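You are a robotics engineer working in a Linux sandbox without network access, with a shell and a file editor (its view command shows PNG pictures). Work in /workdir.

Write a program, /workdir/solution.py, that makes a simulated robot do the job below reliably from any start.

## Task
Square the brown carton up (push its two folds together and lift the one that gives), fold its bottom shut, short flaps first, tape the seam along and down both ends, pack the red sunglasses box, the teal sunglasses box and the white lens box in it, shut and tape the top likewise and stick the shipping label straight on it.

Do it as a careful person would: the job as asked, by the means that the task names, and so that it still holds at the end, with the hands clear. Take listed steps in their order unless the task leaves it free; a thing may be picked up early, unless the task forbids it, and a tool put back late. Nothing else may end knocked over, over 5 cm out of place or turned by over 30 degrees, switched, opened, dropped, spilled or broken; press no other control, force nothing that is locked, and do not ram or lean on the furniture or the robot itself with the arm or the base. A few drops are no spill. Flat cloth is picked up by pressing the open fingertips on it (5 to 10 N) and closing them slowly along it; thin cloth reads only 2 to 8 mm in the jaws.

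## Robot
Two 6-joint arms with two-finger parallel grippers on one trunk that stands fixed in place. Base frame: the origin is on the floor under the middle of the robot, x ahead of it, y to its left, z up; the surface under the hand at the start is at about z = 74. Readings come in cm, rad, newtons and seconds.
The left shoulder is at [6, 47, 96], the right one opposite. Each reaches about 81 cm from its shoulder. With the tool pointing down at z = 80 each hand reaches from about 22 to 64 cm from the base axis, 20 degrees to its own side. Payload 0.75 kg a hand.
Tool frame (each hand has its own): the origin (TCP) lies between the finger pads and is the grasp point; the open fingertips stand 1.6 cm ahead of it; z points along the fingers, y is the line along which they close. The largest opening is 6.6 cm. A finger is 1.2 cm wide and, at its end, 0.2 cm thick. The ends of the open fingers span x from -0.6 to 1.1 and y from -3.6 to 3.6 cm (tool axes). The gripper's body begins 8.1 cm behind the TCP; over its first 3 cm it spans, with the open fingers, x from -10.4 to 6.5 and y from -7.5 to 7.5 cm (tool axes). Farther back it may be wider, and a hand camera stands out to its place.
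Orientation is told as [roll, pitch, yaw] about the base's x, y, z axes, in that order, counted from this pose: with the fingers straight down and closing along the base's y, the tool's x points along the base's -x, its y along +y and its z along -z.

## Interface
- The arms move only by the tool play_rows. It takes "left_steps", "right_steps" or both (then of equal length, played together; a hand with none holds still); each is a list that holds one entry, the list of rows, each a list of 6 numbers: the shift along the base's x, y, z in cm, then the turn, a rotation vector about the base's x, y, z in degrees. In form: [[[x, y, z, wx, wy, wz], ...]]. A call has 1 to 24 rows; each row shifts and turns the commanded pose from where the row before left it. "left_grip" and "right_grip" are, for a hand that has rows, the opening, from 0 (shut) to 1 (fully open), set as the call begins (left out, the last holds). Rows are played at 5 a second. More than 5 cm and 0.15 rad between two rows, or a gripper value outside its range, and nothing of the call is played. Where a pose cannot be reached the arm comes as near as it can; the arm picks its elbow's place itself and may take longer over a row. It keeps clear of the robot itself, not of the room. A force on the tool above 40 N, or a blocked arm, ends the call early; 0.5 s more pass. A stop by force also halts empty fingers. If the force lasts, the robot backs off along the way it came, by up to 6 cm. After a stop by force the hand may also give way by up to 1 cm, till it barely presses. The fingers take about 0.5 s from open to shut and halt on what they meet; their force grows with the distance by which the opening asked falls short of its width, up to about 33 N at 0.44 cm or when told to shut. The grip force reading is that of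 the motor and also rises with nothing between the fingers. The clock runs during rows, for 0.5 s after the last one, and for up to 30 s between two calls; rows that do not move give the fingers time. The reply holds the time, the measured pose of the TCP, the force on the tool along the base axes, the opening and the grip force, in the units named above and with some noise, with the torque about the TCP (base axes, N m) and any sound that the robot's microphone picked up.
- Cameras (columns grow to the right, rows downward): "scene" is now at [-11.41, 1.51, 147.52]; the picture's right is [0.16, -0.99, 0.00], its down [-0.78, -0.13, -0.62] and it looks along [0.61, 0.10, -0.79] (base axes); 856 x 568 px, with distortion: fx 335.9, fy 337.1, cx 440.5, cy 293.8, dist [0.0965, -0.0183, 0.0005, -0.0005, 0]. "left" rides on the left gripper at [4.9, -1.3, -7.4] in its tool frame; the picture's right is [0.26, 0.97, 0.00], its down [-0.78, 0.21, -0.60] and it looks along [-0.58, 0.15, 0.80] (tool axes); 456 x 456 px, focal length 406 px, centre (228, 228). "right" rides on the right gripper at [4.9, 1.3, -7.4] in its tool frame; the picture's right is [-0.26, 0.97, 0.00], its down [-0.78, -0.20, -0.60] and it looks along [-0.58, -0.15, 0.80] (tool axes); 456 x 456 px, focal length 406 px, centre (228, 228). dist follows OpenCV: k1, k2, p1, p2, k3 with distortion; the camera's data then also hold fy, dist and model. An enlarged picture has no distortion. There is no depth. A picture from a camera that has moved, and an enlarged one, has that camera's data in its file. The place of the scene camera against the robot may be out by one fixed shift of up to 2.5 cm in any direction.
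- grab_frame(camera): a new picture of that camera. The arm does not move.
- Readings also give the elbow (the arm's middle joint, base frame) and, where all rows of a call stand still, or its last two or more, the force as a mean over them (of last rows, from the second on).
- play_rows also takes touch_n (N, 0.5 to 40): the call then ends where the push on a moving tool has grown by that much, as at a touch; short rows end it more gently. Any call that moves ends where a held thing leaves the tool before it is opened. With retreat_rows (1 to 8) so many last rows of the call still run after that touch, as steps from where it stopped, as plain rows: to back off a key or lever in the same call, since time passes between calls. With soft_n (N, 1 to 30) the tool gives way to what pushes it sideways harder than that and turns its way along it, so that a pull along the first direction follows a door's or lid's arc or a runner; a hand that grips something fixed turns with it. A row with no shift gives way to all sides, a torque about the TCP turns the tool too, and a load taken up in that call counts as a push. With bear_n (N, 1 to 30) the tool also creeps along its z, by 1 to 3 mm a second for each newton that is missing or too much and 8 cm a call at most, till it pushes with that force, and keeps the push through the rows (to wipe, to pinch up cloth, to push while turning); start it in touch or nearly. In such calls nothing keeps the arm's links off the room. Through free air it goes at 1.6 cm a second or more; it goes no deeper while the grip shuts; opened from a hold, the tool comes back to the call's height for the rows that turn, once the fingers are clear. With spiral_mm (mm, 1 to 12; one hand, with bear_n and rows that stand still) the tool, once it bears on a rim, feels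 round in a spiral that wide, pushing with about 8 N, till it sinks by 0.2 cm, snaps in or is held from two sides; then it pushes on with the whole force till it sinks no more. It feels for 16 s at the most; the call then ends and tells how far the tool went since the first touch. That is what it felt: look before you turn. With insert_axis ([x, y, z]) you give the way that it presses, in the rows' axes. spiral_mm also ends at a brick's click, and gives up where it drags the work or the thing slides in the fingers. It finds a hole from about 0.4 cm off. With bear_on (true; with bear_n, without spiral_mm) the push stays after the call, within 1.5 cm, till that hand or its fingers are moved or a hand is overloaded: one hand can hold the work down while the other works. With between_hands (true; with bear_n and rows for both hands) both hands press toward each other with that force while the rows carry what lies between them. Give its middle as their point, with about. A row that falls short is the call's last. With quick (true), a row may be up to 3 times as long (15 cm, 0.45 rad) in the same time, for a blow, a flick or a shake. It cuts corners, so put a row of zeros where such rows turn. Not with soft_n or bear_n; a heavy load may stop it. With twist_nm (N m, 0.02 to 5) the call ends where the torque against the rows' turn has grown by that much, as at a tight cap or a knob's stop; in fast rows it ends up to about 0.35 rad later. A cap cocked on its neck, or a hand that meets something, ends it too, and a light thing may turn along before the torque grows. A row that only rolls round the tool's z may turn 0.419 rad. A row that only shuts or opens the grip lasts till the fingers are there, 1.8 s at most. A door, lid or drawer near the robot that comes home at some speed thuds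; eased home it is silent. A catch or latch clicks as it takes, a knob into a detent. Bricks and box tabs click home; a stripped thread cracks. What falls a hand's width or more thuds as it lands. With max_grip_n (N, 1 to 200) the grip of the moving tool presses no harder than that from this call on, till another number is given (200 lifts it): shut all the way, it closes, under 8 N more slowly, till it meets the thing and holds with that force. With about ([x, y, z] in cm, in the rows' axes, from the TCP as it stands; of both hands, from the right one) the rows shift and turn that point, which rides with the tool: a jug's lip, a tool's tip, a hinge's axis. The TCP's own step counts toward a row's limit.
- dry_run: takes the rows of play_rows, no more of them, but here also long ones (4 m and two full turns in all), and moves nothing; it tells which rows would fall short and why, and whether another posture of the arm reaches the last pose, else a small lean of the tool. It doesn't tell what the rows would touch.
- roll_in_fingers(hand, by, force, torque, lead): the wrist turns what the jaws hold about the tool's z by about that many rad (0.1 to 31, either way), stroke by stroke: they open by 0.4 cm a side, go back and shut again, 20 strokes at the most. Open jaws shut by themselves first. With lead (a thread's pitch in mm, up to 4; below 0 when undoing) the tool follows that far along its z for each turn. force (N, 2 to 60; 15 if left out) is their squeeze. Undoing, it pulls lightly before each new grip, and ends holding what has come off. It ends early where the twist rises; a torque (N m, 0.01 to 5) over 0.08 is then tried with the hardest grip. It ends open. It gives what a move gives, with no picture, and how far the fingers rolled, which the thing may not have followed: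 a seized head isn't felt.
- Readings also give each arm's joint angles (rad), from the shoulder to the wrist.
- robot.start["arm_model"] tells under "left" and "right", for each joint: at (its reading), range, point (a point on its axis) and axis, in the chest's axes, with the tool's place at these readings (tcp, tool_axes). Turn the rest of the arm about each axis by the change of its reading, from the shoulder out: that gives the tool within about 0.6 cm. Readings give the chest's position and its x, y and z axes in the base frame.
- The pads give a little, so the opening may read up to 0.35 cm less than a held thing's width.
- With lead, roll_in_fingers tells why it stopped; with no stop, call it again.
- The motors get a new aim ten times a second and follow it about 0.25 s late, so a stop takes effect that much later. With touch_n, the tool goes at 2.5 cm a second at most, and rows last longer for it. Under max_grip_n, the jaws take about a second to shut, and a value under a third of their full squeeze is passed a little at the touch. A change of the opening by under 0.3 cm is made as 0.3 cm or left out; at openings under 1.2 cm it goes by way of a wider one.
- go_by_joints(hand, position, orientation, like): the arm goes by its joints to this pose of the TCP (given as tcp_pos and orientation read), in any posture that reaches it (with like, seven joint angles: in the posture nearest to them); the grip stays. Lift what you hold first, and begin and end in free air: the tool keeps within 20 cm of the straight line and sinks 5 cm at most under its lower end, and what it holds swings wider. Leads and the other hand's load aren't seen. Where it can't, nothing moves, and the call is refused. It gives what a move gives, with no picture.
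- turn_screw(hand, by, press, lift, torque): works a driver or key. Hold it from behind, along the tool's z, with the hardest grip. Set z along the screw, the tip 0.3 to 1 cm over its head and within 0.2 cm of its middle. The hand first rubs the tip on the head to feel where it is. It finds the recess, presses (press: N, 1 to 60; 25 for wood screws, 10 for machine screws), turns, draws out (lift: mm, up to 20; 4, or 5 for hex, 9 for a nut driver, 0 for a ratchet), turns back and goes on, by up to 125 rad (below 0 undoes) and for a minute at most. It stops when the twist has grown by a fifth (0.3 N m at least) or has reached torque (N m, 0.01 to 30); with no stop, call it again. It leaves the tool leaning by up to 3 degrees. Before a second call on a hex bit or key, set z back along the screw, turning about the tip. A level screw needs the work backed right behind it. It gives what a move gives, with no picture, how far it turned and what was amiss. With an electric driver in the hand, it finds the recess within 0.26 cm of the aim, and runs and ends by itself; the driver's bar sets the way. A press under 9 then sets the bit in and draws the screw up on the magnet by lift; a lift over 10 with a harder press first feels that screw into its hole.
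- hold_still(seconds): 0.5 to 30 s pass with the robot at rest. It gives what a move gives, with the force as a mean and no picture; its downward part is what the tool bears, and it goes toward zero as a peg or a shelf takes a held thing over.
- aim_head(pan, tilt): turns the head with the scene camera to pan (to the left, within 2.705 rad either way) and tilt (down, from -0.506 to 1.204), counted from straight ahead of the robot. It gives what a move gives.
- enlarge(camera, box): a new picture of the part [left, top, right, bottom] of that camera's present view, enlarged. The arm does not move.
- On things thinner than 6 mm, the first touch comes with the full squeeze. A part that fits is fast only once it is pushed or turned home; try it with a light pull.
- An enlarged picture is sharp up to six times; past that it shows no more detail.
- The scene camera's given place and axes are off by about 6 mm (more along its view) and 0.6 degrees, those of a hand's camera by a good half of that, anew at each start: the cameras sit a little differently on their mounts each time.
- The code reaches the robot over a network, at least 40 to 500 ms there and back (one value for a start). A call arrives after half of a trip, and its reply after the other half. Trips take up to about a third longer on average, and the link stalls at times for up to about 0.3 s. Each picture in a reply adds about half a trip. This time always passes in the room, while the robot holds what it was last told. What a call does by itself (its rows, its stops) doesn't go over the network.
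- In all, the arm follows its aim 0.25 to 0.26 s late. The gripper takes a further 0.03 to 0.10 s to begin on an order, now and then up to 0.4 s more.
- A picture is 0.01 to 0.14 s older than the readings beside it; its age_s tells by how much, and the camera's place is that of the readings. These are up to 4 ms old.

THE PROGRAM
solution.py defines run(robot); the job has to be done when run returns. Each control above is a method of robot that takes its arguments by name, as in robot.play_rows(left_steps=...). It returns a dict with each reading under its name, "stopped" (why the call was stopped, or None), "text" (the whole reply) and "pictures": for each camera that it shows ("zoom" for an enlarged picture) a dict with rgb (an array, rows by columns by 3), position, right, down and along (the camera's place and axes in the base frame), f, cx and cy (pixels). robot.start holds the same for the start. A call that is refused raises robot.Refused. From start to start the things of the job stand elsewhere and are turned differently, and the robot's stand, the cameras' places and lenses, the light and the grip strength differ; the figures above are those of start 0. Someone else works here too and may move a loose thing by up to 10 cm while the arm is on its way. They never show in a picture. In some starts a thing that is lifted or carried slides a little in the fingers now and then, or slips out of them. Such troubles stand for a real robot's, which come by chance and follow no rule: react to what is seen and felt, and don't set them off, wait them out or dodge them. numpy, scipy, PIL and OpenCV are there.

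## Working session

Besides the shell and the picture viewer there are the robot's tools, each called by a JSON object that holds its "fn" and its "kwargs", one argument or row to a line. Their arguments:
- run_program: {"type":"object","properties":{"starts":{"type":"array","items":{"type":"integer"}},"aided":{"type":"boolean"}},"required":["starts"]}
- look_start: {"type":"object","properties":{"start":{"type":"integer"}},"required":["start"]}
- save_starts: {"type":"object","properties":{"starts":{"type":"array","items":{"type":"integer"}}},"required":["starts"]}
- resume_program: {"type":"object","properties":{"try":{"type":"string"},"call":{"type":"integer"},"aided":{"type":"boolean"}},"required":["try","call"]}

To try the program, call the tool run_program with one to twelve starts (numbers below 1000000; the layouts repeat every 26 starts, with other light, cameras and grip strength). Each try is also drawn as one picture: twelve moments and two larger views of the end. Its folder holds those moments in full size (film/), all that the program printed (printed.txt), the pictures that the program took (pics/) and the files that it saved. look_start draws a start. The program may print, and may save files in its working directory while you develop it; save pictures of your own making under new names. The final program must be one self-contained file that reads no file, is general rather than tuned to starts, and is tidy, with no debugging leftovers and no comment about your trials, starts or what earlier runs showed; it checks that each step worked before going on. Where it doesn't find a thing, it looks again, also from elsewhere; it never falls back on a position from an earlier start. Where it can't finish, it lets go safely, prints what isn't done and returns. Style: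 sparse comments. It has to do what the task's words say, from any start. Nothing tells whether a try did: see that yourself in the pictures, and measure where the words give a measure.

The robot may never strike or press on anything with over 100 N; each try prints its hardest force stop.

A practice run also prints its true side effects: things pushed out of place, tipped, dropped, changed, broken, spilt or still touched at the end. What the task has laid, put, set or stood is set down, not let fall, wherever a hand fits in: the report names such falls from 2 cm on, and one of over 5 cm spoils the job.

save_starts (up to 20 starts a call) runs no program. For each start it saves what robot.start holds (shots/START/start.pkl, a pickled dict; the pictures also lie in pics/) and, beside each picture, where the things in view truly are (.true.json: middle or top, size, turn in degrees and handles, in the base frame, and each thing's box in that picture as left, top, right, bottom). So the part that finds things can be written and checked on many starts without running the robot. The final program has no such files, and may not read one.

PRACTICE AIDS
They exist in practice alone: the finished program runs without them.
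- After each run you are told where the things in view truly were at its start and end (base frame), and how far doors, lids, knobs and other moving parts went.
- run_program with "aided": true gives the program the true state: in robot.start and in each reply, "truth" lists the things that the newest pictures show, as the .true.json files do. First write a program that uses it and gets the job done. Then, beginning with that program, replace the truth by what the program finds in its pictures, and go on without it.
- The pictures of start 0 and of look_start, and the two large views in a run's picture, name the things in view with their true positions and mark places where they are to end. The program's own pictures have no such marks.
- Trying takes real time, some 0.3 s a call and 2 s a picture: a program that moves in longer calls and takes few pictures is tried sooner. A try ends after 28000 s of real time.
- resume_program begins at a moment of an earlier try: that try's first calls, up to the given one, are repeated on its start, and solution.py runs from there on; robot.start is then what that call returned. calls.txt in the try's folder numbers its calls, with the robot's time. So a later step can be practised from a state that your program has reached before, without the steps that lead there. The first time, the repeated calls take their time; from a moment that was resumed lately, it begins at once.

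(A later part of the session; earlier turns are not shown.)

```bash
cd /workdir && cat src/50_job.py
```

```text
# ---------------------------------------------------------------- the job

REST = {"left": (vec(27, 52, 108), DOWN), "right": (vec(27, -52, 108), DOWN)}


def slope(R, way):
    """How far the shut fingers' face toward way overhangs (above 0) or slopes back, for each cm of height."""
    edges = np.array([(x, y, -1) for x in (0.16, -0.4) for y in (-0.45, 0.45)]) @ R.T
    return (edges @ way / np.maximum(edges[:, 2], 0.05)).max()


def arc(pose_at, start, end, step=12.0):
    return [pose_at(t) for t in np.linspace(start, end, int(abs(end - start) / step) + 2)[1:]]


class Job:
    def __init__(self, robot):
        self.rig = Rig(robot)
        self.eye = Eye(self.rig)
        self.near, self.edge = 17.0, 40.0
        self.carton, self.label, self.taped = None, None, 0
        self.items, self.parked, self.packed = {}, set(), set()
        self.done, self.cramped, self.seen = [], False, []

    # ------------------------------------------------------------ moving about

    def around(self, *without):
        """All that the arms have to keep clear of: the stand, the leaflet, the wall with its shelf, and the things."""
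        found = [*STAND, block((self.near + 58.5, self.edge - 60, TABLE + 8), turn(EY, 20), (21, 66, 34))]
        found += [block((self.near + x + 20, 0, z), np.eye(3), (40, 300, h)) for x, z, h in ((62, 100, 120), (39, 150, 34))]
        for name, item in self.items.items():
            if name not in without:
                found += item.blocks()
        return found + ([] if "carton" in without or self.carton is None else self.carton.blocks())

    def plan(self, side, options, blocks, gap=0.0, others=None):
        best = choose(side, options, blocks, gap, others)
        if best is None or best[0] < 0:
            raise NoWay("the %s arm finds no way to work there" % side)
        note("plan", side, round(best[0], 2), best[-1] if isinstance(best[-1], tuple) else "")
        return best[1] if len(best) == 2 else best[1:]

    def station(self, height):
        """Where the carton stands to be shut and taped."""
        return Carton(vec(max(PLACE[0], self.near + 11), PLACE[1], height), heading(SEAM))

    @property
    def packing_place(self):
        x = max(33, self.near + 11)
        return Carton(vec(x, 47 - np.sqrt(55.5 ** 2 - (x - 6) ** 2), ON_BOTTOM), heading(-60))

    def enter(self, side, path, gap=None):
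        self.rig.travel(side, path, self.around(), gap)

    def approach(self, paths, gap):
        """Brings the hands to the start of their paths, and makes sure that the carton is still where it was."""
        for side, path in paths.items():
            self.enter(side, path, gap)
        if self.eye.carton_moved(self.carton):
            raise Trouble("the carton has been moved")

    def expect(self, kind, angle):
        self.carton.flaps.update({flap: max(t, angle) for flap, t in self.carton.flaps.items() if flap[0] == kind})

    def pinch(self, poses):
        """Shuts the fingers on flaps while the hands go to these poses."""
        rig = self.rig
        rig.move(poses, speed=4, gaps=dict.fromkeys(poses, 0), max_grip_n=200)
        rig.move(poses)
        note("pinch", [rig.gap(side) for side in poses])
        self.eye.show("pinched")
        if min(rig.gap(side) for side in poses) < 0.1:
            raise Trouble("the fingers have missed a flap")

    def rest(self, *sides):
        for side in sides or SIDES:
            self.enter(side, [REST[side]])

    def peek(self, side, target, toward=EZ, far=32):
        """The view of a hand's camera onto a point, from about this direction."""
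        k = 1 if side == "left" else -1
        lens, sight = vec(4.9, -1.3 * k, -7.4), tool(vec(-0.58, 0.15 * k, 0.8), EY)
        options = []
        for (yaw, tilt), roll in product([(0, 0), *product(range(0, 360, 60), (0.2, 0.5))], range(0, 360, 45)):
            R = tool(-toward - tilt * heading(yaw), heading(roll))
            options.append((3 * tilt, [(target - far * R[:, 2] - R @ sight.T @ lens, R @ sight.T)]))
        self.enter(side, self.plan(side, options, self.around(), OPEN), OPEN)
        return self.eye.hand(side)

    def views(self, side):
        """The scene camera's view, and then others from a hand over its half of the table."""
        yield self.eye.scene()
        for x, y in product((14, 34), (14, 36) if side == "left" else (92, 70)):
            try:
                yield self.peek(side, vec(self.near + x, self.edge - y, TABLE), far=40)
            except NoWay:
                continue

    def find(self, side, what, finder):
        for view in self.views(side):
            found = finder(view)
            if found:
                return found
        raise Trouble("%s isn't to be seen" % what)

    def find_gun(self):
        self.items["gun"] = self.find("right", "the tape gun", self.eye.gun)

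    def find_label(self):
        self.label = self.find("left", "the label", self.eye.label_on_feeder)
        self.items["feeder"] = Item(self.label.at(1.4, 0, 0), self.label.yaw, FEEDER)

    def find_boxes(self):
        K, missing = self.carton, set(BOXES) - self.packed
        avoid = [self.items[name].block(1.5) for name in ("gun", "feeder")] + [block(K.middle, K.axes, (24, 17, 11))] * (not K.lies)

        def finder(view):
            found = self.eye.boxes(view, sorted(missing), avoid, K)
            self.items.update(found)
            missing.difference_update(found)
            return not missing

        self.find("left", "a box", finder)

    # ------------------------------------------------------------ the boxes

    def reach_down(self, side, pose, height):
        """Lowers the open hand onto a thing; if it meets something on the way it goes back up."""
        rig = self.rig
        rig.move({side: shifted(pose, height * EZ)}, speed=6)
        rig.settle(side, pose[0] + height * EZ)
        rig.touch(side, (pose[0][2] + 0.5 - rig.pose(side)[0][2]) * EZ, 9)
        note("reach", rig.pose(side)[0] - pose[0])
        return rig.pose(side)[0][2] < pose[0][2] + 1.1

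    def take(self, name, side, grasp):
        """Takes a box and lifts it."""
        rig, item = self.rig, self.items[name]
        self.enter(side, [item.held(grasp, lift) for lift in (7, 0)], OPEN)
        if self.reach_down(side, item.held(grasp), 5.5) and not self.eye.box_moved(name, item):
            rig.grip(side, 0, max_grip_n=10)
            rig.grip(side, 0)
            note("gap", name, rig.gap(side))
            if 3.3 < rig.gap(side) < item.size[1] + 1.4:
                rig.nudge(side, 8 * EZ, speed=10)
                rig.load[side] = self.items.pop(name).balls(grasp)
                return
            rig.grip(side, OPEN)
        rig.nudge(side, 8 * EZ, speed=6)
        raise Trouble("the %s box isn't where it was" % name)

    def set_down(self, side, pose):
        """Lowers what the hand holds until it is borne, and lets go."""
        rig = self.rig
        rig.move({side: shifted(pose, 1.8 * EZ)}, speed=5)
        rig.touch(side, (pose[0][2] - 1.5 - rig.pose(side)[0][2]) * EZ)
        note("set down", rig.pose(side)[0] - pose[0])
        rig.grip(side, OPEN)
        rig.load[side] = np.zeros((0, 4))

    def handy(self, name, item, room=1.2):
        """Whether the left hand could take a box from there with the carton standing ready for it."""
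        blocks = self.around(name, "carton") + self.packing_place.blocks()
        return any(merit("left", [item.held(grasp, 7), item.held(grasp)], blocks, OPEN, floor=room) > room
                   for grasp in (tip(-0.2 * EZ, leaning(flip, lean)) for flip in (0, 180) for lean in ((40, 30) if name == "white" else (0,))))

    def spare_places(self, name, zones, reach):
        """Free places on the table for a box, the best first."""
        item, found = self.items[name], []
        others = [b for n, i in self.items.items() if n != name for b in i.blocks()] + self.carton.blocks()
        for x, y, yaw in product(np.arange(self.near + 2, 60, 1.5), np.arange(self.edge - 2.5, -6, -1.5), range(0, 180, 15)):
            spot = Item((x, y), yaw, item.size)
            rim, far = spot.outline(), norm(spot.centre[:2] - SHOULDER["left"][:2])
            if far < reach and rim[:, 0].min() > max(self.near, 22) and rim[:, 1].max() < self.edge and all(distance(rim, b).min() > 0 for b in zones):
                room = min(distance(rim, b).min() for b in others)
                found += [(max(0, far - 50) / 6 - min(room, 3.5) - rim[:, 1].min() / 8 + rim[:, 0].max() / 30, spot)] * int(room > 1.6)
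        return sorted(found, key=lambda s: s[0])

    def park(self, name, zones):
        """Moves a box out of the zones, to where the left hand can take it from above; failing that, nearer to that hand."""
        item, blocks, rig = self.items[name], self.around(name), self.rig
        holds = []
        for side, (cost, grasp) in product(SIDES, item.grasps(skew=True)):
            m = merit(side, [item.held(grasp, 7), item.held(grasp)], blocks, OPEN, floor=0)
            holds += [(cost - min(m, 1.2) + 0.5 * (side == "right"), side, grasp)] * int(m > 0)
        holds.sort(key=lambda h: h[0])
        best, far = None, norm(item.centre[:2] - SHOULDER["left"][:2])
        for final in (True, False) if holds else ():
            for cost, spot in self.spare_places(name, zones * final, 57 if final else min(66, far - 5))[::3]:
                if best is not None and cost + holds[0][0] > best[0] or final and not self.handy(name, spot):
                    continue
                for (more, side, grasp), half in product(holds[:10] + holds[10::6], (0, 180)):
                    goal = Item(spot.centre, spot.yaw + half, item.size)
                    total = cost + more + abs(wrap(goal.yaw - item.yaw)) / 300
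                    if (best is None or total < best[0]) and merit(side, [goal.held(grasp, 7), goal.held(grasp)], blocks, OPEN, floor=0.5) > 0.5:
                        best = total, side, grasp, goal
            if best:
                break
        else:
            raise NoWay("no room for the %s box" % name)
        _, side, grasp, goal = best
        note("park", name, side, grasp[1][:, 2] @ item.axes.T @ item.axes, goal.centre, goal.yaw)
        self.take(name, side, grasp)
        self.enter(side, [goal.held(grasp, 7), goal.held(grasp)])
        self.set_down(side, goal.held(grasp))
        rig.nudge(side, 8 * EZ)
        self.items[name] = goal
        self.parked |= {name} if final else set()
        self.rest(side)

    def pack(self, name, lane):
        """Lays a long box beside a long wall (lane 1 or -1) at the left end, or the short one (lane 0) at the right end.

        The hand only fits the middle of the carton, so the long boxes go in tilted."""
        K, rig, item = self.carton, self.rig, self.items[name]
        a = K.a * (1 if K.a[1] < 0 else -1)
        way, side = (-a, lane * np.cross(EZ, a)) if lane else (a, np.cross(EZ, a))
        tilt, half = 21 * abs(lane), item.size / 2
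        floor = level(K.middle, TABLE + 2 * K.BOARD + half[2] * cos(tilt) + half[1] * sin(tilt)) + 10.9 * sin(tilt) * side
        far, low = K.LONG - half[0], 1.5 if lane else 5.5
        stations = [(2 if lane else 0, 20.5), (far - 2, low), (far + 0.5, low), (far + 0.5, 0)]
        inner = K.blocks() + [block(level(K.middle - 4 * a, TABLE), K.axes, (16, 17, 10))] * (lane == 0)
        options = []
        for (cost, grasp), flip in product(item.grasps(), (0, 180)):
            A = turn(np.cross(side, EZ), tilt) @ turn(EZ, azimuth(a) + flip)
            inside = [(floor + d * way + z * EZ + A @ grasp[0], A @ grasp[1]) for d, z in stations]
            room = min(clearance(arm_balls("left", *pose, OPEN), inner) for pose in between([shifted(pose, -0.5 * way) for pose in inside]))
            if room > -0.8 and merit("left", [item.held(grasp, 7), item.held(grasp)], self.around(name), OPEN, floor=0.3) > 0.3:
                options.append((cost / 2 - 3 * min(room, 0.8), inside, grasp, (round(room, 1), grasp[1][:, 2].round(2), flip)))
        path, grasp, _ = self.plan("left", options, self.around(name, "carton"), OPEN)
        self.take(name, "left", grasp)
        self.enter("left", path)
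        self.eye.show("over carton")
        rig.move({"left": path[1]}, speed=6)
        rig.settle("left", path[1][0])
        rig.nudge("left", 2.5 * way, speed=3)
        self.eye.show("inside")
        for dodge in (0, 1.2, -2.4):
            if dodge:
                rig.nudge("left", 2 * EZ + dodge * side)
            down = path[3][0][2] - 1.5 - rig.pose("left")[0][2]
            rig.touch("left", down * EZ + 0.8 * way)
            note("set down", (rig.pose("left")[0] - path[3][0]) @ np.c_[way, side, EZ])
            if rig.pose("left")[0][2] < path[3][0][2] + 1.3:
                break
        rig.grip("left", OPEN)
        rig.load["left"] = np.zeros((0, 4))
        rig.move({"left": [shifted(rig.aim["left"], 6 * EZ), shifted(path[0], 1 * EZ)]}, speed=8)

    # ------------------------------------------------------------ the flat carton

    def flat_spot(self):
        """The nearest place for the flat carton from which it can be opened and taken up."""
        K = self.carton
        fixed = [b for b in self.around("carton", *BOXES)]
        spots = []
        for dx, dy, twist in product(range(0, 17, 2), range(0, 15, 2), range(-10, 31, 5)):
            goal = Item(K.middle + (dx, dy, 0), K.yaw + twist, FLAT)
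            rims = [Item(K.middle + t * vec(dx, dy, 0), K.yaw + t * twist, FLAT).outline() for t in (0.5, 1)]
            room = min(distance(np.vstack(rims), b).min() for b in fixed)
            fold, hand = goal.at(-20.5, -2.5, 0), goal.at(9, -23, 0)
            cost = 1.5 * max(0, 25 - hand[0]) + max(0, norm(level(fold - SHOULDER["left"], 0)) - 68) + max(0, abs(goal.yaw + 80) - 12) / 4
            moved = np.hypot(dx, dy) + abs(twist) / 2
            if abs(twist) <= 2.5 * np.hypot(dx, dy):
                spots.append((cost + (moved / 8 + 1.5 + 3 * max(0, 2 - room) if moved else 0), goal))
        return min(spots, key=lambda s: s[0])[1]

    def work_zones(self):
        W, P = self.station(TABLE), self.packing_place
        return [block(W.middle + EY, W.axes, (31, 27, 20)), block(level(P.middle, TABLE), P.axes, (28.5, 21.5, 20))]

    def make_room(self, goal):
        K = self.carton
        zones = [goal.block(2), block(goal.at(-27, -2.5, 0), goal.axes, (14, 15, 20)), *self.work_zones()]
        if norm(level(goal.centre - K.middle, 0)) > 1:
            zones.append(Item((K.middle + goal.centre) / 2, (K.yaw + goal.yaw) / 2, FLAT).block(2))
        for name in sorted(BOXES, key=lambda n: -self.items[n].centre[1]):
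            item = self.items[name]
            hinders = min(distance(item.outline(), b).min() for b in zones) < -0.7
            if hinders or name not in self.parked and not self.handy(name, item, 0.6):
                try:
                    self.park(name, zones)
                    return True
                except NoWay:
< truncated lines 287-358 >
...dy}, speed=3)
        else:
            rig.move({side: shifted(rig.aim[side], 8 * EZ) for side in SIDES})
            return
        crease = crease + ((rig.tip("left") - crease) @ a + 24.2) * a
        late = shifted(left[2], rig.aim["left"][0] - left[1][0] + 0.4 * a)
        rig.move({"right": lifting(48)}, speed=5)
        rig.move({"right": lifting(60), "left": late}, speed=5)
        rig.move({"right": arc(lifting, 60, 86)}, speed=5)
        rig.wait(10)
        rig.move({"right": arc(lifting, 86, 24)}, speed=8)
        rig.move({"right": [shifted(lifting(14), 5 * a + EZ), shifted(lifting(14), 6 * a + 10 * EZ)]}, speed=8)
        self.carton = Carton.lying(K.foot, K.yaw, 24)

    def stand_up(self, goals):
        """Takes the lying carton by its upper flap and stands it on end at one of the goals. A thin tube is first raised against the left fingers."""
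        K, rig = self.carton, self.rig
        a, n, out, thin = K.a, K.up, 5.8, K.corner < 65
        foot = K.foot + thin * min(0.0, (rig.tip("left") - K.foot) @ a + 12.5) * a
        high = TABLE + (30.5 if thin else 26.5)
        options = []
        for goal, dip, aside, k, along in product(goals, range(12, 70, 8), range(-15, 61, 15), (1, -1), (-5,) if thin else (0, 4, 8)):
            flat = tool(turn(EZ, aside) @ -n, k * EZ)

            def held(t, dip, rise=0.0):
                crease = Carton.lying(foot, K.yaw, t).on_flap("long", 1, 0, 0, along) + (rise - 0.2) * EZ
                return crease + out * (cos(dip) * n + sin(dip) * EZ), turn(a, -dip) @ flat

            grip, R = K.on_flap("long", 1, 0, out, along) - 0.2 * EZ, turn(a, -dip) @ flat
            stood = goal.on_flap("long", 1, 0, out, along), goal.axes @ K.axes.T @ flat
            raising = [held(36, (dip + 16) / 2), held(50, 16), held(65, 12, 0.5), held(84, 12, 1)] if thin else [held(K.corner, dip)]
            swung = level(raising[-1][0] + 0.3 * (stood[0] - raising[-1][0]), high), turn(a, -50) @ flat
            path = [(grip + 4.6 * n + 7 * EZ, R), (grip + 4.6 * n, R), (grip, R), held(K.corner, dip), *raising,
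                    shifted(raising[-1], 5 * EZ), swung, (level(stood[0], high), stood[1]), shifted(stood, 2.5 * EZ), stood]
            options.append((dip / 12 + abs(aside) / 120 + along / 15 + goals.index(goal) / 4, path, goal, (dip, aside, k, along, goal.middle, goal.yaw)))
        path, goal, _ = self.plan("right", options, self.around("carton"), OPEN)
        self.approach({"right": path}, OPEN)
        rig.move({"right": path[1]}, speed=7)
        rig.settle("right", path[1][0])
        lag = rig.aim["right"][0] - path[1][0]
        rig.move({"right": shifted(path[2], lag)}, speed=5)
        self.eye.show("before pinch")
        self.pinch({"right": shifted(path[3], lag)})
        if thin:
            rig.move({"right": path[4:-5]}, speed=6)
            rig.wait(3)
            self.eye.show("raised")
            rig.move({"left": [shifted(rig.aim["left"], 1.5 * EZ - a), shifted(rig.aim["left"], 10 * EZ - 8 * a)], "right": path[-5]})
            self.rest("left")
        rig.move({"right": path[-5:-2]}, speed=10, turning=25)
        self.eye.show("hanging")
        rig.move({"right": path[-2]}, speed=6)
        rig.touch("right", -4.5 * EZ)
        self.eye.show("standing")
        rig.grip("right", 3.0)
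        rig.move({"right": backed(rig.aim["right"], 7)})
        self.carton = goal

    # ------------------------------------------------------------ the flaps

    def ends(self, kind, K=None):
        """Which of two opposite flaps falls to which hand."""
        K = K or self.carton
        k = max((-1, 1), key=lambda k: K.hinge(kind, k)[0][1] - 0.3 * K.hinge(kind, k)[0][0])
        return {"left": (kind, k), "right": (kind, -k)}

    def pair(self, options, blocks, gap):
        """Paths for both hands that keep clear of each other; options gives those of one hand."""
        plans = []
        for first, second in (SIDES, SIDES[::-1]):
            one = choose(first, options(first), blocks, gap)
            two = choose(second, options(second), blocks, gap, [arm_balls(first, *pose, gap) for pose in one[1]])
            plans.append((min(one[0], two[0]), {first: one[1:], second: two[1:]}))
            if plans[-1][0] > 0.8:
                break
        room, plan = max(plans, key=lambda p: p[0])
        note("pair", round(room, 2), [plan[s][-1] for s in SIDES])
        if room < -0.3:
            raise NoWay("the arms find no way to work together there")
        return plan

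    def square(self, goal):
        """Takes the open tube by its short flaps, bends its corners past square if it is still thin, and sets it down square."""
        K, rig, flaps = self.carton, self.rig, self.ends("short")
        yaw, over, error = K.yaw + wrap(goal.yaw - K.yaw, 180), K.corner < 72, np.clip(K.corner - 90, -12, 12)
        error *= not over and abs(error) > 4

        def stage(t, corner, lift):
            middle = level(K.middle + t * (goal.middle - K.middle), K.middle[2] + lift)
            return Carton(middle, heading(K.yaw + t * (yaw - K.yaw)), EZ, corner)

        high = 5 if norm(level(goal.middle - K.middle, 0)) + abs(yaw - K.yaw) / 5 > 3 or over else 1.5
        stages = [stage(0, K.corner, 0), stage(0, K.corner, high)]
        if over:
            stages += [stage(0, c, high) for c in np.linspace(K.corner, 134, 6)[1:]] + [stage(0.2, 110, high)]
        stages += [stage(t, 90 - error, high) for t in (0.5, 1)] + [stage(1, 90 - error, 0)]

        def options(side):
            for lean, aside, q in product((0, 8, 16), range(-40, 41, 10), (1, -1)):
                path = []
                for C in stages:
                    _, u, half = C.hinge(*flaps[side])
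                    R = tool(sin(lean) * u - cos(lean) * EZ + np.tan(np.radians(aside)) * unit(half), q * (cos(lean) * u + sin(lean) * EZ))
                    path.append((C.on_flap(*flaps[side], -lean, 6.9) + 0.18 * u, R))
                astride = tip(K.on_flap(*flaps[side], K.flaps[flaps[side]], 5.3) + 0.4 * K.hinge(*flaps[side])[1], path[0][1])
                yield lean / 16 + abs(aside) / 60, [shifted(astride, 6 * EZ), astride] + path + [backed(path[-1], 5.5)], (lean, aside, q)

        plan = self.pair(options, self.around("carton"), 4.0)
        paths = {s: plan[s][0] for s in SIDES}
        self.approach(paths, 5.0)
        rig.move({s: paths[s][1] for s in SIDES}, speed=5)
        for s in SIDES:
            rig.settle(s, paths[s][1][0])
        self.pinch({s: shifted(paths[s][2], rig.aim[s][0] - paths[s][1][0]) for s in SIDES})
        if over:
            rig.move({s: paths[s][3:9] for s in SIDES}, speed=8, turning=25)
            rig.wait(10)
            self.eye.show("over")
        rig.move({s: paths[s][9 if over else 3:-2] for s in SIDES}, speed=8, turning=25)
        self.eye.show("carried")
        rig.move({s: paths[s][-2] for s in SIDES}, speed=4)
        self.eye.show("down")
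        rig.move({s: rig.aim[s] for s in SIDES}, gaps=dict.fromkeys(SIDES, 4.5))
        rig.move({s: paths[s][-1] for s in SIDES})
        self.carton = stage(1, 90, 0)

    def fold(self):
        """Folds the short flaps against each other with the outer fingers' pads, so that the carton stays put."""
        K, rig, flaps, end, gap = self.carton, self.rig, self.ends("short"), 80, 5.0
        blocks = self.around("carton") + [K.flap(*f, t) for f, t in K.flaps.items() if f[0] == "long"]

        def options(side):
            flap = flaps[side]
            _, u, half = K.hinge(*flap)
            for lean, aside, q in product((10, 20, 30), range(-50, 51, 10), (1, -1)):
                R = tool(-EZ + np.tan(np.radians(lean)) * u + np.tan(np.radians(aside)) * unit(half), q * u)

                def pose(t, gap=gap, back=0.0, R=R, q=q):
                    return tip(K.on_flap(*flap, t, 6.3) - back * u + gap / 2 * q * R[:, 1], R)

                ready = pose(K.flaps[flap], OPEN, 2.2)
                yield abs(aside) / 100 + abs(lean - 20) / 30, [shifted(ready, 5.5 * EZ), ready, pose(45), pose(end)], pose, (lean, aside, q)

        plan = self.pair(options, blocks, gap)
        pose, start = {s: plan[s][1] for s in SIDES}, {s: K.flaps[flaps[s]] for s in SIDES}
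        self.approach({s: plan[s][0] for s in SIDES}, OPEN)
        rig.move({s: plan[s][0][1] for s in SIDES}, speed=6)
        rig.move({s: shifted(pose[s](start[s], back=0.3), 0.4 * EZ) for s in SIDES}, speed=3, gaps=dict.fromkeys(SIDES, gap))
        rig.move({s: [pose[s](t) for t in np.linspace(start[s], end, 10)[1:]] for s in SIDES}, speed=3)
        rig.wait(5)
        rig.move({s: [pose[s](60), pose[s](35, back=1), shifted(pose[s](10, back=1), 4 * EZ)] for s in SIDES}, speed=6)
        self.expect("short", 48)

    def tuck(self, end):
        """Bends both short flaps far into the carton, so that they stay nearly shut."""
        K, rig, flaps = self.carton, self.rig, self.ends("short")
        blocks = self.around("carton") + [K.flap(*f, t) for f, t in K.flaps.items() if f[0] == "long"]

        def options(side):
            flap = flaps[side]
            _, u, half = K.hinge(*flap)
            for lean, aside, roll in product((10, 17, 24), range(-20, 21, 10), range(0, 360, 15)):
                R = tool(-EZ + np.tan(np.radians(lean)) * u + np.tan(np.radians(aside)) * unit(half), half) @ turn(EZ, roll)
                for along in (-2, 0, 2):
                    path = [tip(K.on_flap(*flap, t, 5.6, along), R) for t in (K.flaps[flap], 75, 95, 115, end)]
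                    yield abs(aside) / 60 + abs(lean - 17) / 30 + abs(along) / 5, [shifted(path[0], 4 * EZ - u)] + path, (lean, aside, roll, along)

        plan = self.pair(options, blocks, 0.0)
        paths = {s: plan[s][0] for s in SIDES}
        self.approach(paths, 0)
        rig.move({s: paths[s][1:] for s in SIDES}, speed=4)
        self.eye.show("tucked")
        for s in SIDES:
            rig.settle(s, paths[s][-1][0])
        rig.wait(12)
        self.eye.show("held")
        rig.move({s: paths[s][-2::-1] + [backed(paths[s][0], 4)] for s in SIDES}, speed=7)
        self.expect("short", 76)
        self.done.append("tuck")

    def pinches(self, side, m):
        """Ways to pinch a long flap near the end that falls to this hand, and to bend it in and back."""
        K = self.carton
        k, u = self.ends("short")[side][1], K.hinge("long", m)[1]
        blocks = [K.flap("long", -m, K.flaps["long", -m]), block(K.middle, K.axes, (24, 17, 9))]
        for aside, along, q in product(range(20, 71, 10), (7, 9), (1, -1)):
            path, room = [], 1.5
            for t in np.maximum((0, 14, 28, 40, 56, 72, 56, 40), K.flaps["long", m]):
                normal = cos(t) * u - sin(t) * EZ
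                z = -cos(aside) * (sin(t) * u + cos(t) * EZ) - sin(aside) * k * K.a
                path.append((K.on_flap("long", m, t, 6.6, k * (along + sin(aside))) + 0.18 * normal, tool(z, q * normal)))
                room = min(room, clearance(arm_balls(side, *path[-1], 1.0), blocks))
            if room > 0:
                yield abs(aside - 45) / 50 - room, [backed(path[0], 7)] + path + [backed(path[-1], 7)], (aside, along, q, round(room, 1))

    def wedges(self, m):
        """Ways to put the open fingers between the short flaps, clear of the long flap that is to be bent."""
        K = self.carton
        for (lean, across), aside in product(((15, 1.8), (22, 2.5), (30, 3.6)), (-10, 0, 10)):
            R = tool(sin(lean) * m * K.b - cos(lean) * EZ + sin(aside) * K.a, K.a)
            down = tip(K.top + across * m * K.b - 3.3 * EZ, R if R[:, 0] @ K.b * m < 0 else R @ turn(EZ, 180))
            yield abs(aside) / 15 + abs(lean - 24) / 20, [shifted(down, 14 * EZ - 2 * m * K.b), shifted(down, 8 * EZ - 0.3 * m * K.b), down]

    def bend_long(self, which, wedged):
        """Bends one of the long flaps in. The first would jam on the short flaps if the other hand did not wedge them down."""
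        rig, fixed, plans = self.rig, self.around("carton"), []
        for (side, other), m in product((SIDES, SIDES[::-1]), which):
            room, wedge, away = 2.0, None, [arm_balls(other, *REST[other])]
            if wedged:
                room, wedge = choose(other, self.wedges(m), fixed, OPEN)
                away = [np.vstack([arm_balls(other, *pose, OPEN) for pose in wedge])] * 5 + away
            pinch = choose(side, self.pinches(side, m), fixed, 3.0, away)
            if pinch:
                note(side, m, round(room, 2), round(pinch[0], 2), pinch[2])
                plans.append((min(room, pinch[0]) + min(pinch[2][3], 1), side, other, m, wedge, pinch[1]))
        if not plans or max(p[0] for p in plans) < 0:
            raise NoWay("no hand can take a long flap")
        _, side, other, m, wedge, pinch = max(plans, key=lambda p: p[0])
        self.enter(other, wedge or [REST[other]], OPEN)
        self.approach({side: pinch}, 5.0)
        rig.move({side: pinch[1]}, speed=5)
        rig.settle(side, pinch[1][0])
        self.pinch({side: rig.aim[side]})
        if wedged:
            rig.move({other: wedge[1:]}, speed=5)
            rig.settle(other, wedge[2][0])
        rig.move({side: [shifted(pose, -0.4 * EZ) for pose in pinch[2:5]]}, speed=4, turning=15)
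        self.eye.show("started")
        if wedged:
            rig.move({other: wedge[1::-1]}, speed=8)
            self.rest(other)
        rig.move({side: [shifted(pose, -0.4 * EZ) for pose in pinch[5:7]]}, speed=4, turning=15)
        rig.wait(10)
        self.eye.show("held")
        rig.move({side: pinch[7:9]}, speed=5, turning=20)
        rig.grip(side, 2.5)
        rig.move({side: pinch[9]})
        self.carton.flaps["long", m] = 39.0
        self.expect("short", 85)

    def press_long(self):
        """Presses both long flaps shut for a while, after which one hand can hold them."""
        K, rig, flaps = self.carton, self.rig, self.ends("long")
        near = -np.sign(K.a[0]) * K.a * np.clip(K.hinge(*flaps["left"])[0][0] - 43, 0, 4)

        def options(side):
            flap = flaps[side]
            _, u, half = K.hinge(*flap)
            for lean, aside, roll in product((10, 20, 30, 40), range(-40, 41, 20), range(0, 360, 30)):
                R = tool(-EZ + np.tan(np.radians(lean)) * u + np.tan(np.radians(aside)) * unit(half), half) @ turn(EZ, roll)
                path = [tip(K.on_flap(*flap, t, 6.2) + near, R) for t in (min(30, K.flaps[flap]), 55, 72, 90)]
                yield abs(aside) / 80 + abs(lean - 30) / 30, [shifted(path[0], 6 * EZ - u)] + path, (lean, aside, roll)

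        plan = self.pair(options, self.around("carton"), 0.0)
        paths = {s: plan[s][0] for s in SIDES}
        self.approach(paths, 0)
        rig.move({s: paths[s][1:-1] + [shifted(paths[s][-1], -1.5 * EZ)] for s in SIDES}, speed=4)
        self.eye.show("pressed")
        rig.wait(12)
        rig.move({s: paths[s][-2::-1] for s in SIDES}, speed=7)
        K.flaps.update({flap: 53.0 for flap in flaps.values()})
        self.done.append("press")
```

```bash
cd /workdir && sed -n 284,362p src/50_job.py; cat src/60_tape.py
```

```text
                    self.park(name, zones)
                    return True
                except NoWay:
                    if hinders:
                        raise

    def shift_flat(self, goal):
        """Drags the flat carton along the table under the open fingertips."""
        K, rig = self.carton, self.rig
        p, way, Q = level(K.middle, TABLE + 1.2), level(goal.centre - K.middle, 0), turn(EZ, goal.yaw - K.yaw)
        options = []
        for roll, lean in product(range(0, 360, 30), (0, 15, 30, -15, -30)):
            R = leaning(K.yaw + roll, lean)
            options.append((abs(lean) / 30, [tip(p + 7 * EZ, R), tip(p, R), tip(p + way, Q @ R), tip(p + way + 7 * EZ, Q @ R)]))
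        path = self.plan("right", options, self.around("carton"), 6.0)
        self.approach({"right": path}, 6.0)
        rig.move({"right": shifted(path[1], 1.5 * EZ)}, speed=8)
        rig.touch("right", -4 * EZ)
        rig.move({"right": shifted(path[2], rig.aim["right"][0] - path[1][0])}, speed=5, bear_n=6)
        rig.nudge("right", 7 * EZ)

    def open_up(self, height):
        """Pushes the folds together and lifts the right one. The height of that push has to be right within millimetres."""
        K, rig = self.carton, self.rig
        a, foot = K.a, K.foot + 2.5 * K.up
        stop, start, crease = foot - 13.2 * a, foot + 30.6 * a, foot + 12 * a + 0.4 * EZ
        upright = Carton.lying(K.foot - a, K.yaw, 84).blocks()
        options = []
        for yaw, lean, roll in product(range(-60, 61, 20), (18, 25, 32, 39, 46), range(0, 360, 45)):
            R = leaning(K.yaw + yaw, lean, roll)
            cost = 6 * max(0, -0.12 - slope(R, a)) + abs(yaw) / 200
            for more in (0, 10, 20):
                late = tip(stop, turn(K.up, -more) @ R)
                if cost < 2 and clearance(arm_balls("left", *late), upright) > -0.3:
                    options.append((cost + more / 60, [tip(stop + 8 * EZ, R), tip(stop, R), late]))
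                    break
        left = self.plan("left", options, self.around("carton"))

        def lifting(t):
            R = leaning(K.yaw + 180, np.interp(t, [15, 50, 80], [23, 45, 52]))
            return tip(crease + np.interp(t, [10, 45], [14.3, 15.3]) * (cos(t) * a + sin(t) * EZ), R)

        R = lifting(0)[1]
        self.approach({"right": [tip(start + 9 * EZ, R), tip(start, R), lifting(50), lifting(85)], "left": left}, 0)
        rig.move({"left": shifted(left[1], 2 * EZ), "right": tip(start + 2.5 * EZ, R)}, speed=8)
        ground = [rig.touch(side, -5 * EZ) for side in SIDES]
        if any(p is None or abs(p[2] - TABLE) > 1.6 for p in ground):
            raise Trouble("no table beside the carton")
        self.eye.calibrate(*SIDES)
        if K.corner > 24:
            return rig.nudge("right", 6 * a + 10 * EZ, speed=8)
        floor, lift = rig.tip("right")[2], height + 0.45

        def lag():
            return (rig.pose("right")[0] - rig.aim["right"][0]) @ a

        def span():
            return norm(rig.tip("right") - rig.tip("left"))

        for _ in range(6):
            ready = tip(level(start, floor + lift), R)
            rig.move({"right": [tip(level(start, floor - 0.8), R), ready]}, speed=2)
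            rig.nudge("right", -5.5 * a, speed=3)
            pushed, above = rig.aim["right"], rig.tip("right")[2] - floor
            note("push", round(above, 2), round(lag(), 2))
            if -0.15 < above - height < 0.25 and lag() > 1.0:
                flat = span()
                rig.move({"right": [shifted(pushed, 4 * EZ), lifting(25), lifting(35)]}, speed=3)
                note("lift", round(lag(), 2), round(flat, 1), round(span() - flat, 2), rig.force("right"))
                if span() < flat - 0.7:
                    break
                rig.move({"right": [lifting(25), shifted(pushed, 4 * EZ), pushed]}, speed=3)
                height += 0.12
            lift += np.clip(height - above, -0.6, 0.6)
            rig.move({"right": ready}, speed=3)
        else:
            rig.move({side: shifted(rig.aim[side], 8 * EZ) for side in SIDES})
            return
        crease = crease + ((rig.tip("left") - crease) @ a + 24.2) * a

    # ------------------------------------------------------------ the tape

    def take_gun(self):
        rig = self.rig
        self.find_gun()
        gun, options = self.items["gun"], []
        for twist in range(-12, 13, 4):
            at = gun.at(*GUN_GRIP), turn(EZ, twist) @ gun.axes @ GUN_TAKEN
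            options.append((abs(twist) / 25, [shifted(at, z * EZ) for z in (15, 9, 0)]))
        path = self.plan("right", options, self.around("gun"), 4.6)
        self.enter("right", path[1:], 4.6)
        down, hub = self.reach_down("right", path[2], 7), self.eye.hub(self.eye.zoom(gun.centre, 20))
        if down and (hub is None or norm(level(hub - gun.at(*GUN_PARTS[1][0]), 0)) < 1.2):
            rig.settle("right", path[2][0])
            rig.grip("right", 0, max_grip_n=200)
            note("gap gun", rig.gap("right"))
        if abs(rig.gap("right") - GUN_HANDLE[1]) > 0.7:
            rig.grip("right", 4.6)
            rig.nudge("right", 9 * EZ, speed=4)
            raise Trouble("the tape gun isn't where it was")
        self.gun_place = self.items.pop("gun"), rig.aim["right"]
        rig.nudge("right", 15 * EZ, speed=4)
        middle, axes = gun_in_hand(GUN_HOLD)
        rig.load["right"] = np.c_[middle + GUN_BALLS[:, :3] @ axes.T, GUN_BALLS[:, 3]]

    def return_gun(self):
        rig, (gun, at) = self.rig, self.gun_place
        self.enter("right", [shifted(at, 15 * EZ), at])
        rig.move({"right": shifted(at, 6 * EZ)}, speed=4)
        rig.move({"right": at}, speed=2)
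        self.eye.show("gun down", gun.centre, 16)
        rig.grip("right", 4.6)
        rig.load["right"], self.items["gun"] = np.zeros((0, 4)), gun
        rig.nudge("right", 10 * EZ, speed=4)

    def hold_seam(self, stroke):
        """Presses both long flaps shut with the left fingers, near the end that is taped last."""
        rig, (way, across, _) = self.rig, stroke.axes.T
        gun = np.vstack([rig.balls("right", stroke.pose(x, 0, 1, stroke.TOP), 2.2) for x in (-13, -7, -2)])
        options = []
        for lean, q, x in product((20, 30, 40, 50), (1, -1), (7, 8.5, 10)):
            R = tool(-cos(lean) * EZ - sin(lean) * way, q * across)
            options.append((lean / 60 + (x - 7) / 6, [tip(stroke.place(x, 0, z), R) for z in (9, 3, 0)]))
        hold = self.plan("left", options, self.around("carton"), OPEN, [gun])
        self.enter("left", hold, OPEN)
        rig.move({"left": hold[1]}, speed=5)
        rig.move({"left": shifted(hold[2], 0.5 * EZ)}, speed=3, gaps={"left": 4.0})
        rig.move({"left": shifted(hold[2], -2.2 * EZ)}, speed=3, gaps={"left": 3.0})
        self.keep_track(stroke)

    def keep_track(self, stroke):
        """Follows the carton, whose flaps are shut now, if it has given way to a hand."""
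        K = self.carton
        K.flaps = dict.fromkeys(FLAPS, 90.0)
        q = self.eye.carton_moved(K, 0.7)
        if q:
            self.carton = Carton(level(q, K.middle[2]), heading(q[2]), EZ, K.corner, K.flaps)
            stroke.follow(self.carton)

    def beside(self, stroke):
        """The left hand's way to hold the carton down beside the seam."""
        rig, (way, across, _) = self.rig, stroke.axes.T
        gun = np.vstack([rig.balls("right", pose) for pose in stroke.path()[3:]])
        options = []
        for lean, aside, q, x in product((20, 30, 40, 50), range(-30, 31, 15), (1, -1), (-3, 0, 3, 6)):
            R = tool(-cos(lean) * EZ + sin(lean) * across + sin(aside) * way, q * way)
            options.append((lean / 80 + abs(aside) / 60, [tip(stroke.place(x, -6.3, z), R) for z in (6.5, 0)]))
        return self.plan("left", options, self.around("carton"), 4.0, [gun])

    def lay_tape(self, stroke):
        """Rolls up one end, along the seam and down the other end."""
        rig, end = self.rig, stroke.END
        self.hold_seam(stroke)
        beside = self.beside(stroke)
        self.enter("right", stroke.path())
        stroke.look()
        stroke.go(-end - 2, stroke.DOWN)
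        stroke.wall(1, -0.2, 1.2, 2.2, 3.2)
        stroke.go(-10.6, 2.3, stroke.TOP)
        for x in (-10.8, -10.8, -11.3, -8, -5.5, -3):
            stroke.along(x)
        rig.move({"left": [shifted(rig.aim["left"], 4 * EZ), shifted(rig.aim["left"], 8 * EZ + 2 * stroke.axes[:, 0])]}, speed=6)
        self.enter("left", beside, 4.0)
        rig.move({"left": shifted(beside[1], -1.4 * EZ)}, speed=4)
        self.keep_track(stroke)
        for x in (-3, 0, 3, 6, 9, 11, 11.5):
            stroke.along(x)
        stroke.step(0, 4.5)
        stroke.go(end + 1.8, 2, stroke.NEAR)
        stroke.go(end + 1.5, -2, stroke.NEAR)
        stroke.wall(-1, -1, stroke.DOWN)
        stroke.step(2.5, 0)
        stroke.step(0, 14)
        self.eye.show("taped", stroke.origin, 20)
        rig.nudge("left", 6 * EZ, speed=6)
        self.rest("left")
        rig.move({"right": [stroke.pose(x, 0, 9, rise) for x, rise in ((8, 45), (0, 70), (-12, 90))]}, speed=10, turning=20)

    def tape_seen(self, stroke):
        """Where there is tape: along the seam, and down the ends."""
        way, across, _ = stroke.axes.T
        view, end = self.eye.zoom(stroke.origin, 20), Carton.LONG + Carton.BOARD
        found = self.eye.tape_on(view, [stroke.place(x, 0, 0) for x in range(-11, 12, 2)] + [stroke.place(end, 0, -z) for z in (1, 3)], across)
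        if found.all():
            view = self.peek("right", stroke.place(-end, 0, -2), unit(EZ - way), 24)
            found = np.r_[found, self.eye.tape_on(view, [stroke.place(-end, 0, -z) for z in (1, 3)], across)]
        note("tape", found.astype(int))
        return found

    # ------------------------------------------------------------ moving the shut carton

    def clasp(self, steps, swings):
        """Takes the carton by its ends, between two finger pads, and carries it through the steps.

        Each gives the point between the pads, the carton's turn about the upright and the part of the hands' roll."""
        K, rig, ends = self.carton, self.rig, self.ends("short")
        axis = np.cross(EZ, K.b * np.sign(K.b[0]))

        def options(side):
            _, u, _ = K.hinge(*ends[side])
            for first, swing, q in product(range(-60, 16, 15), swings, (1, -1)):
                R = tool(sin(50) * u - cos(50) * EZ, q * (cos(50) * u + sin(50) * EZ))
                path = []
                for p, yaw, part in steps:
                    S = turn(EZ, yaw) @ turn(axis, first + part * swing) @ R
                    path.append(tip(p - 12.36 * turn(EZ, yaw) @ u + OPEN / 2 * q * S[:, 1], S))
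                cost = (swings[0] - swing) / 50 + abs(first + 0.4 * swings[0]) / 100
                ready = [shifted(path[0], 4 * EZ - 5.5 * u), shifted(path[0], -2.5 * u)]
                yield cost, ready + path + [shifted(path[-1], -4.5 * turn(EZ, yaw) @ u)], u, (first, swing, q)

        plan = self.pair(options, self.around("carton"), OPEN)
        paths, inward = ({s: plan[s][i] for s in SIDES} for i in (0, 1))
        self.approach(paths, OPEN)
        rig.move({s: paths[s][1] for s in SIDES}, speed=6)
        for s in SIDES:
            rig.settle(s, paths[s][1][0])
        spans = []
        while len(spans) < 3 or spans[-3] - spans[-1] > 0.5 or spans[-1] > 2.5:
            if len(spans) > 10:
                raise Trouble("the carton isn't between the hands")
            rig.move({s: shifted(rig.aim[s], (0.5 if spans else 1.5) * inward[s]) for s in SIDES}, speed=3)
            spans.append(sum((paths[s][2][0] - rig.pose(s)[0]) @ inward[s] for s in SIDES))
        lag = {s: rig.aim[s][0] - paths[s][2][0] for s in SIDES}
        for i, (_, yaw, _) in enumerate(steps[1:] + steps[-1:]):
            rig.move({s: shifted(paths[s][3 + i], turn(EZ, yaw) @ lag[s]) for s in SIDES}, speed=4, turning=15)
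            self.eye.show("clasp %d" % i, K.middle, 24)
        rig.move({s: shifted(rig.aim[s], 7 * EZ) for s in SIDES})

    def shift(self, goal):
        K = self.carton
        start, end, yaw = K.top - 3 * EZ, goal.top - 3 * EZ, wrap(goal.yaw - K.yaw, 180)
        self.clasp([(start, 0, 0), (start + 2.5 * EZ, 0, 0), (end + 2.5 * EZ, yaw, 0), (end, yaw, 0)], (0,))
        self.carton = Carton(goal.middle, heading(K.yaw + yaw), EZ, K.corner, K.flaps)

    def tip_over(self):
        """Lifts the carton by a top corner of each end and rolls it onto its side."""
        K = self.carton
        away = K.b * np.sign(K.b[0])
        axis, edge = np.cross(EZ, away), vec(41, -14.3, TABLE) - 9.6 * away
        start = K.top - 6.3 * away - 2.3 * EZ
        over = [edge + turn(axis, t - 90) @ (16.8 * away + 15.2 * EZ) for t in (32, 45, 60, 76, 90)]
        steps = [(start, 0), (start + 4 * EZ, 0.25), (level((start + over[0]) / 2, over[0][2] + 1.5), 0.6), (over[0] + 1.5 * EZ, 1)] + [(p, 1) for p in over[1:]]
        self.clasp([(p, 0, part) for p, part in steps], (75, 60, 45, 30))
        self.carton = Carton.lying(edge + 13.6 * away, azimuth(away) - 90, 90, True)
```

```bash
cd /workdir && cat src/80_run.py src/70_label.py
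```

```text
    # ------------------------------------------------------------ the steps: each looks, does what is missing and tells when all is done

    def showings(self, side, view):
        """Varied poses in which the shut fingertips stand out against the table, in an order that is quick to go through."""
        dice, found = np.random.default_rng(0), []
        blocks = self.around() + [block((50, 0, TABLE), np.eye(3), (70, 200, 19))]
        dark = ndimage.maximum_filter(blur(view.colour("black"), 1), int(7 * view.pixels_per_cm(vec(40, 0, TABLE))))
        for _ in range(4000):
            p = dice.uniform((24, -60, 86), (50, 25, 102))
            ray, z = unit(p - view.origin), leaning(dice.uniform(-180, 180), dice.uniform(10, 90))[:, 2]
            behind = view.on_plane(view.project(p), TABLE)
            if abs(z @ ray) > cos(45) or view.at(dark, p) > 0.7 or behind[0] > self.near + 46 or not 4 < self.edge - behind[1] < 116:
                continue
            for pose in (tip(p, tool(z, k * np.cross(z, ray))) for k in (1, -1)):
                balls, q = arm_balls(side, *pose)[6:], postures(side, *pose)[0][0]
                d = balls[:, :3] - p
                hiding = (d @ ray < 0) & (np.linalg.norm(np.cross(d, ray), axis=1) < balls[:, 3] + 2.5)
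                if not hiding.any() and margin(side, [pose], q)[0] > 20 and merit(side, [pose], blocks, floor=1.5) > 1.5:
                    found.append((q[3], pose))
                    break
            if len(found) == 14:
                break
        return [pose for _, pose in sorted(found, key=lambda f: f[0])], blocks

    def calibrate(self):
        rig = self.rig
        rig.state = rig.robot.aim_head(pan=0.0, tilt=0.9)
        self.rest()
        self.near, self.edge = self.eye.table()
        view = self.eye.scene()
        for side in SIDES:
            poses, blocks = self.showings(side, view)
            for pose in poses:
                try:
                    rig.travel(side, [pose], blocks, 0)
                except NoWay:
                    continue
                self.eye.fingertips(side)
            self.rest(side)
        if min(sum(s[0] == side for s in self.eye.sightings) for side in SIDES) < 5:
            raise Trouble("the fingertips aren't to be seen")
        self.eye.calibrate()
        self.near, self.edge = self.eye.table()
        return True

    def look(self):
        self.rest()
        mishaps = [Carton.lying(PLACE, -90, 90 if self.taped else 20, self.taped > 0), self.station(ON_BOTTOM if self.taped else ON_FLAPS)]
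        self.carton = self.eye.carton(self.carton or Carton.lying(PLACE, -90, 2), self.seen + mishaps[:1 + len(self.seen)])
        self.seen = [self.carton]
        return self.carton

    def off(self, goal):
        K = self.carton
        return norm(level(K.middle - goal.middle, 0)) + abs(wrap(K.yaw - goal.yaw, 180)) / 4

    def prepare(self):
        K = self.look()
        self.find_gun()
        self.find_label()
        self.find_boxes()
        goal = self.flat_spot()
        if self.make_room(goal):
            return False
        if norm(level(goal.centre - K.middle, 0)) < 1:
            return True
        self.shift_flat(goal)

    def stand(self):
        K = self.look()
        if K.up[2] > 0.5:
            return True
        if K.corner < 65:
            self.open_up(0.33)
            self.carton = K = self.eye.carton(self.carton)
        if K.corner >= 14:
            self.stand_up([Carton(vec(max(38, self.near + 13), y, ON_FLAPS), heading(yaw), corner=45) for y, yaw in ((-5, -62), (-7, -50), (-2, -76), (-5, -76))])

    def shut(self):
        K = self.look()
        goal, cramped, self.cramped = self.station(K.middle[2]), self.cramped, False
        short, long = ([K.flaps[kind, k] for k in (-1, 1)] for kind in ("short", "long"))
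        if K.lies:
            self.turn_over() if self.taped else self.stand()
        elif max(short) < 20 and (abs(K.corner - 90) > 4 or self.off(goal) > 3.5 - 2 * cramped):
            self.square(goal)
        elif self.off(goal) > 7 - 5 * cramped:
            self.shift(goal)
        elif min(short) < 22:
            self.fold()
        elif min(short) < 66 and max(long) < 25 and self.done.count("tuck") < 2:
            self.tuck(134 if K.middle[2] == ON_FLAPS else 127)
        elif min(long) < 25 and "press" not in self.done:
            self.bend_long([k for k in (-1, 1) if K.flaps["long", k] < 25], max(long) < 25)
        elif self.done.count("press") < 1 + (min(long) < 42):
            self.press_long()
        else:
            return True

    def tape(self):
        K = self.look()
        stroke, cramped, self.cramped = Stroke(self.eye, K), self.cramped, False
        found, goal = self.tape_seen(stroke), self.station(K.middle[2])
        if found.all():
            self.taped += 1
            return True
        if K.sealed and found[:12].sum() < 4:
            K.flaps = dict(zip(FLAPS, (86.0, 86.0, 55.0, 55.0)))
            return False
        if self.off(goal) > 2 and (cramped or roomiest("right", stroke.path())[0] < 10):
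            return self.shift(goal)
        self.take_gun()
        self.lay_tape(stroke)
        self.return_gun()

    def turn_over(self):
        K, P = self.look(), self.packing_place
        if K.middle[2] == ON_BOTTOM:
            return True
        if K.middle[2] == ON_FLAPS:
            return self.tip_over()
        W = self.station(ON_BOTTOM)
        self.stand_up([Carton(P.middle + t * (W.middle - P.middle), heading(P.yaw + t * wrap(W.yaw - P.yaw, 180))) for t in (0, 0.3, 0.6, 1)])

    def fill(self):
        K = self.look()
        if self.off(self.packing_place) > 3 and len(self.packed) < len(BOXES):
            return self.square(self.packing_place)
        if set(BOXES) - set(self.items):
            self.packed = self.eye.inside(self.peek("left", K.middle, far=28), K)
            self.rest()
        missing = [name for name in BOXES if name not in self.packed]
        if not missing:
            return True
        self.find_boxes()
        try:
            self.pack(missing[0], LANES[missing[0]])
        except NoWay:
            if missing[0] not in self.items:
                raise
            self.park(missing[0], self.work_zones())

    def stick(self):
        K = self.look()
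        label = self.eye.label_on(K)
        if label:
            self.rub_label(label)
            return True
        self.find_label()
        goal = self.label_place(-1)
        self.lay_label(goal, self.take_label(self.label, goal))

    def let_go(self):
        """Puts down what the hands hold and takes them away."""
        rig = self.rig
        if "gun" not in self.items and rig.gap("right") > 1:
            rig.nudge("right", 8 * EZ, speed=5)
            self.return_gun()
        for side in SIDES:
            rig.grip(side, max(3.0, min(OPEN, rig.gap(side) + 2)))
            rig.load[side] = np.zeros((0, 4))
        self.rest()

    def persist(self, step, rounds):
        troubles = 0
        for _ in range(rounds):
            try:
                mark(self, step.__name__)
                if step():
                    return self.done.clear()
            except (Trouble, self.rig.robot.Refused) as trouble:
                print("%s: %s" % (step.__name__, trouble))
                note("TROUBLE", self.rig.robot.n, trouble)
                troubles, self.cramped = troubles + 1, isinstance(trouble, NoWay)
                if troubles > TROUBLES:
                    raise
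                self.let_go()
        raise Trouble("it doesn't come right")

    def steps(self):
        return [("find the hands in the camera's view", self.calibrate, 2), ("make room for the work", self.prepare, 12), ("square the carton up", self.stand, 6),
                ("fold the bottom shut", self.shut, 14), ("tape the bottom", self.tape, 7),
                ("turn the carton over", self.turn_over, 6), ("pack the boxes", self.fill, 14),
                ("fold the top shut", self.shut, 14), ("tape the top", self.tape, 7), ("stick the label on", self.stick, 6)]

    # ------------------------------------------------------------ the label

    def label_place(self, k):
        """On one of the long top flaps, along the seam."""
        K = self.carton
        goal = Item(K.top, K.yaw + 180 * (cos(K.yaw - SEAM) > 0), LABEL)
        goal.centre = K.top + 4.0 * k * goal.axes[:, 1]
        return goal

    def pressing(self, goal, others=None):
        options = []
        for lean, aside, q in product((10, 20, 30, 40), range(-30, 31, 15), (1, -1)):
            R = tool(-cos(lean) * EZ - sin(lean) * goal.axes[:, 0] + sin(aside) * goal.axes[:, 1], q * goal.axes[:, 1])
            options.append((abs(lean - 20) / 60 + abs(aside) / 20, [tip(goal.at(x, 0, z), R) for x, z in ((4, 7), (2.5, 0), (-4.5, 0))]))
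        return self.plan("right", options, self.around("carton"), 4.0, others)

    def take_label(self, label, goal):
        """Pinches the label's free end and draws it off the feeder. Gives the hand's turn against the label."""
        rig, way = self.rig, label.axes[:, 0]
        grip = level(label.at(-4.6, 0, 0), LABEL_HEIGHT)
        options = []
        for aside, q, dip in product((0, -15, 15, -30, 30), (1, -1), (18, 25)):
            hold = tool(heading(aside), q * EZ)
            R = label.axes @ turn(EY, dip) @ hold
            path = [tip(grip - back * way + up * EZ, R) for back, up in ((5, 8), (4, 0), (0, 0), (4, 3), (8, 10))]
            path += [tip(goal.at(-4.4, 0, z), goal.axes @ turn(EY, 30) @ hold) for z in (14, 0)]
            options.append((abs(aside) / 30 + dip / 50, path, hold, (aside, q, dip)))
        path, hold, _ = self.plan("left", options, self.around("carton"), 3.0)
        self.enter("left", path, 3.5)
        rig.move({"left": path[1]}, speed=6)
        rig.settle("left", path[1][0])
        rig.nudge("left", 4 * way, speed=4)
        rig.grip("left", 0, max_grip_n=200)
        self.eye.show("pinched", grip, 9)
        rig.move({"left": path[3:5]}, speed=3)
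        return hold

    def lay_label(self, goal, hold):
        """Lets the label's far end down first, and holds that while the finger comes off the glue."""
        rig, way = self.rig, goal.axes[:, 0]

        def held(droop):
            return tip(goal.at(5.6 - 10 * cos(droop), 0, 10 * sin(droop)), goal.axes @ turn(EY, 30) @ hold)

        press = self.pressing(goal, [arm_balls("left", *held(8), 3.0)] * 2 + [arm_balls("left", *REST["left"])])
        self.approach({"left": [shifted(held(45), 6 * EZ), held(5)]}, None)
        rig.move({"left": shifted(held(45), 2.5 * EZ)}, speed=4)
        rig.settle("left", held(45)[0] + 2.5 * EZ)
        lag = level(rig.aim["left"][0] - held(45)[0], 0)
        rig.move({"left": [shifted(held(t), lag) for t in (45, 32, 20, 10)]}, speed=2.5)
        self.enter("right", press, 4.0)
        rig.move({"right": shifted(press[1], 2 * EZ)}, speed=5)
        rig.touch("right", -4 * EZ)
        rig.nudge("right", -1.6 * EZ, speed=3)
        self.eye.show("pressed", goal.centre, 10)
        rig.grip("left", 1.5)
        rig.nudge("left", -4.5 * way, speed=2)
        self.eye.show("left", goal.centre, 10)
        rig.nudge("left", -3 * way + 6 * EZ, speed=6)
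        rig.nudge("right", 7 * EZ, speed=6)

    def rub_label(self, label):
        rig, press = self.rig, self.pressing(label)
        self.approach({"right": press}, 4.0)
        rig.move({"right": tip(label.at(4.5, 0, 2), press[1][1])}, speed=6)
        rig.touch("right", -4 * EZ)
        depth = rig.tip("right")[2] - label.centre[2] - 1.5
        rig.move({"right": [tip(label.at(x, 0, depth + z), press[1][1]) for x in np.linspace(4.5, -4.5, 5) for z in (3.5, 0, 0, 3.5)]}, speed=4)
        rig.nudge("right", 5 * EZ)
```

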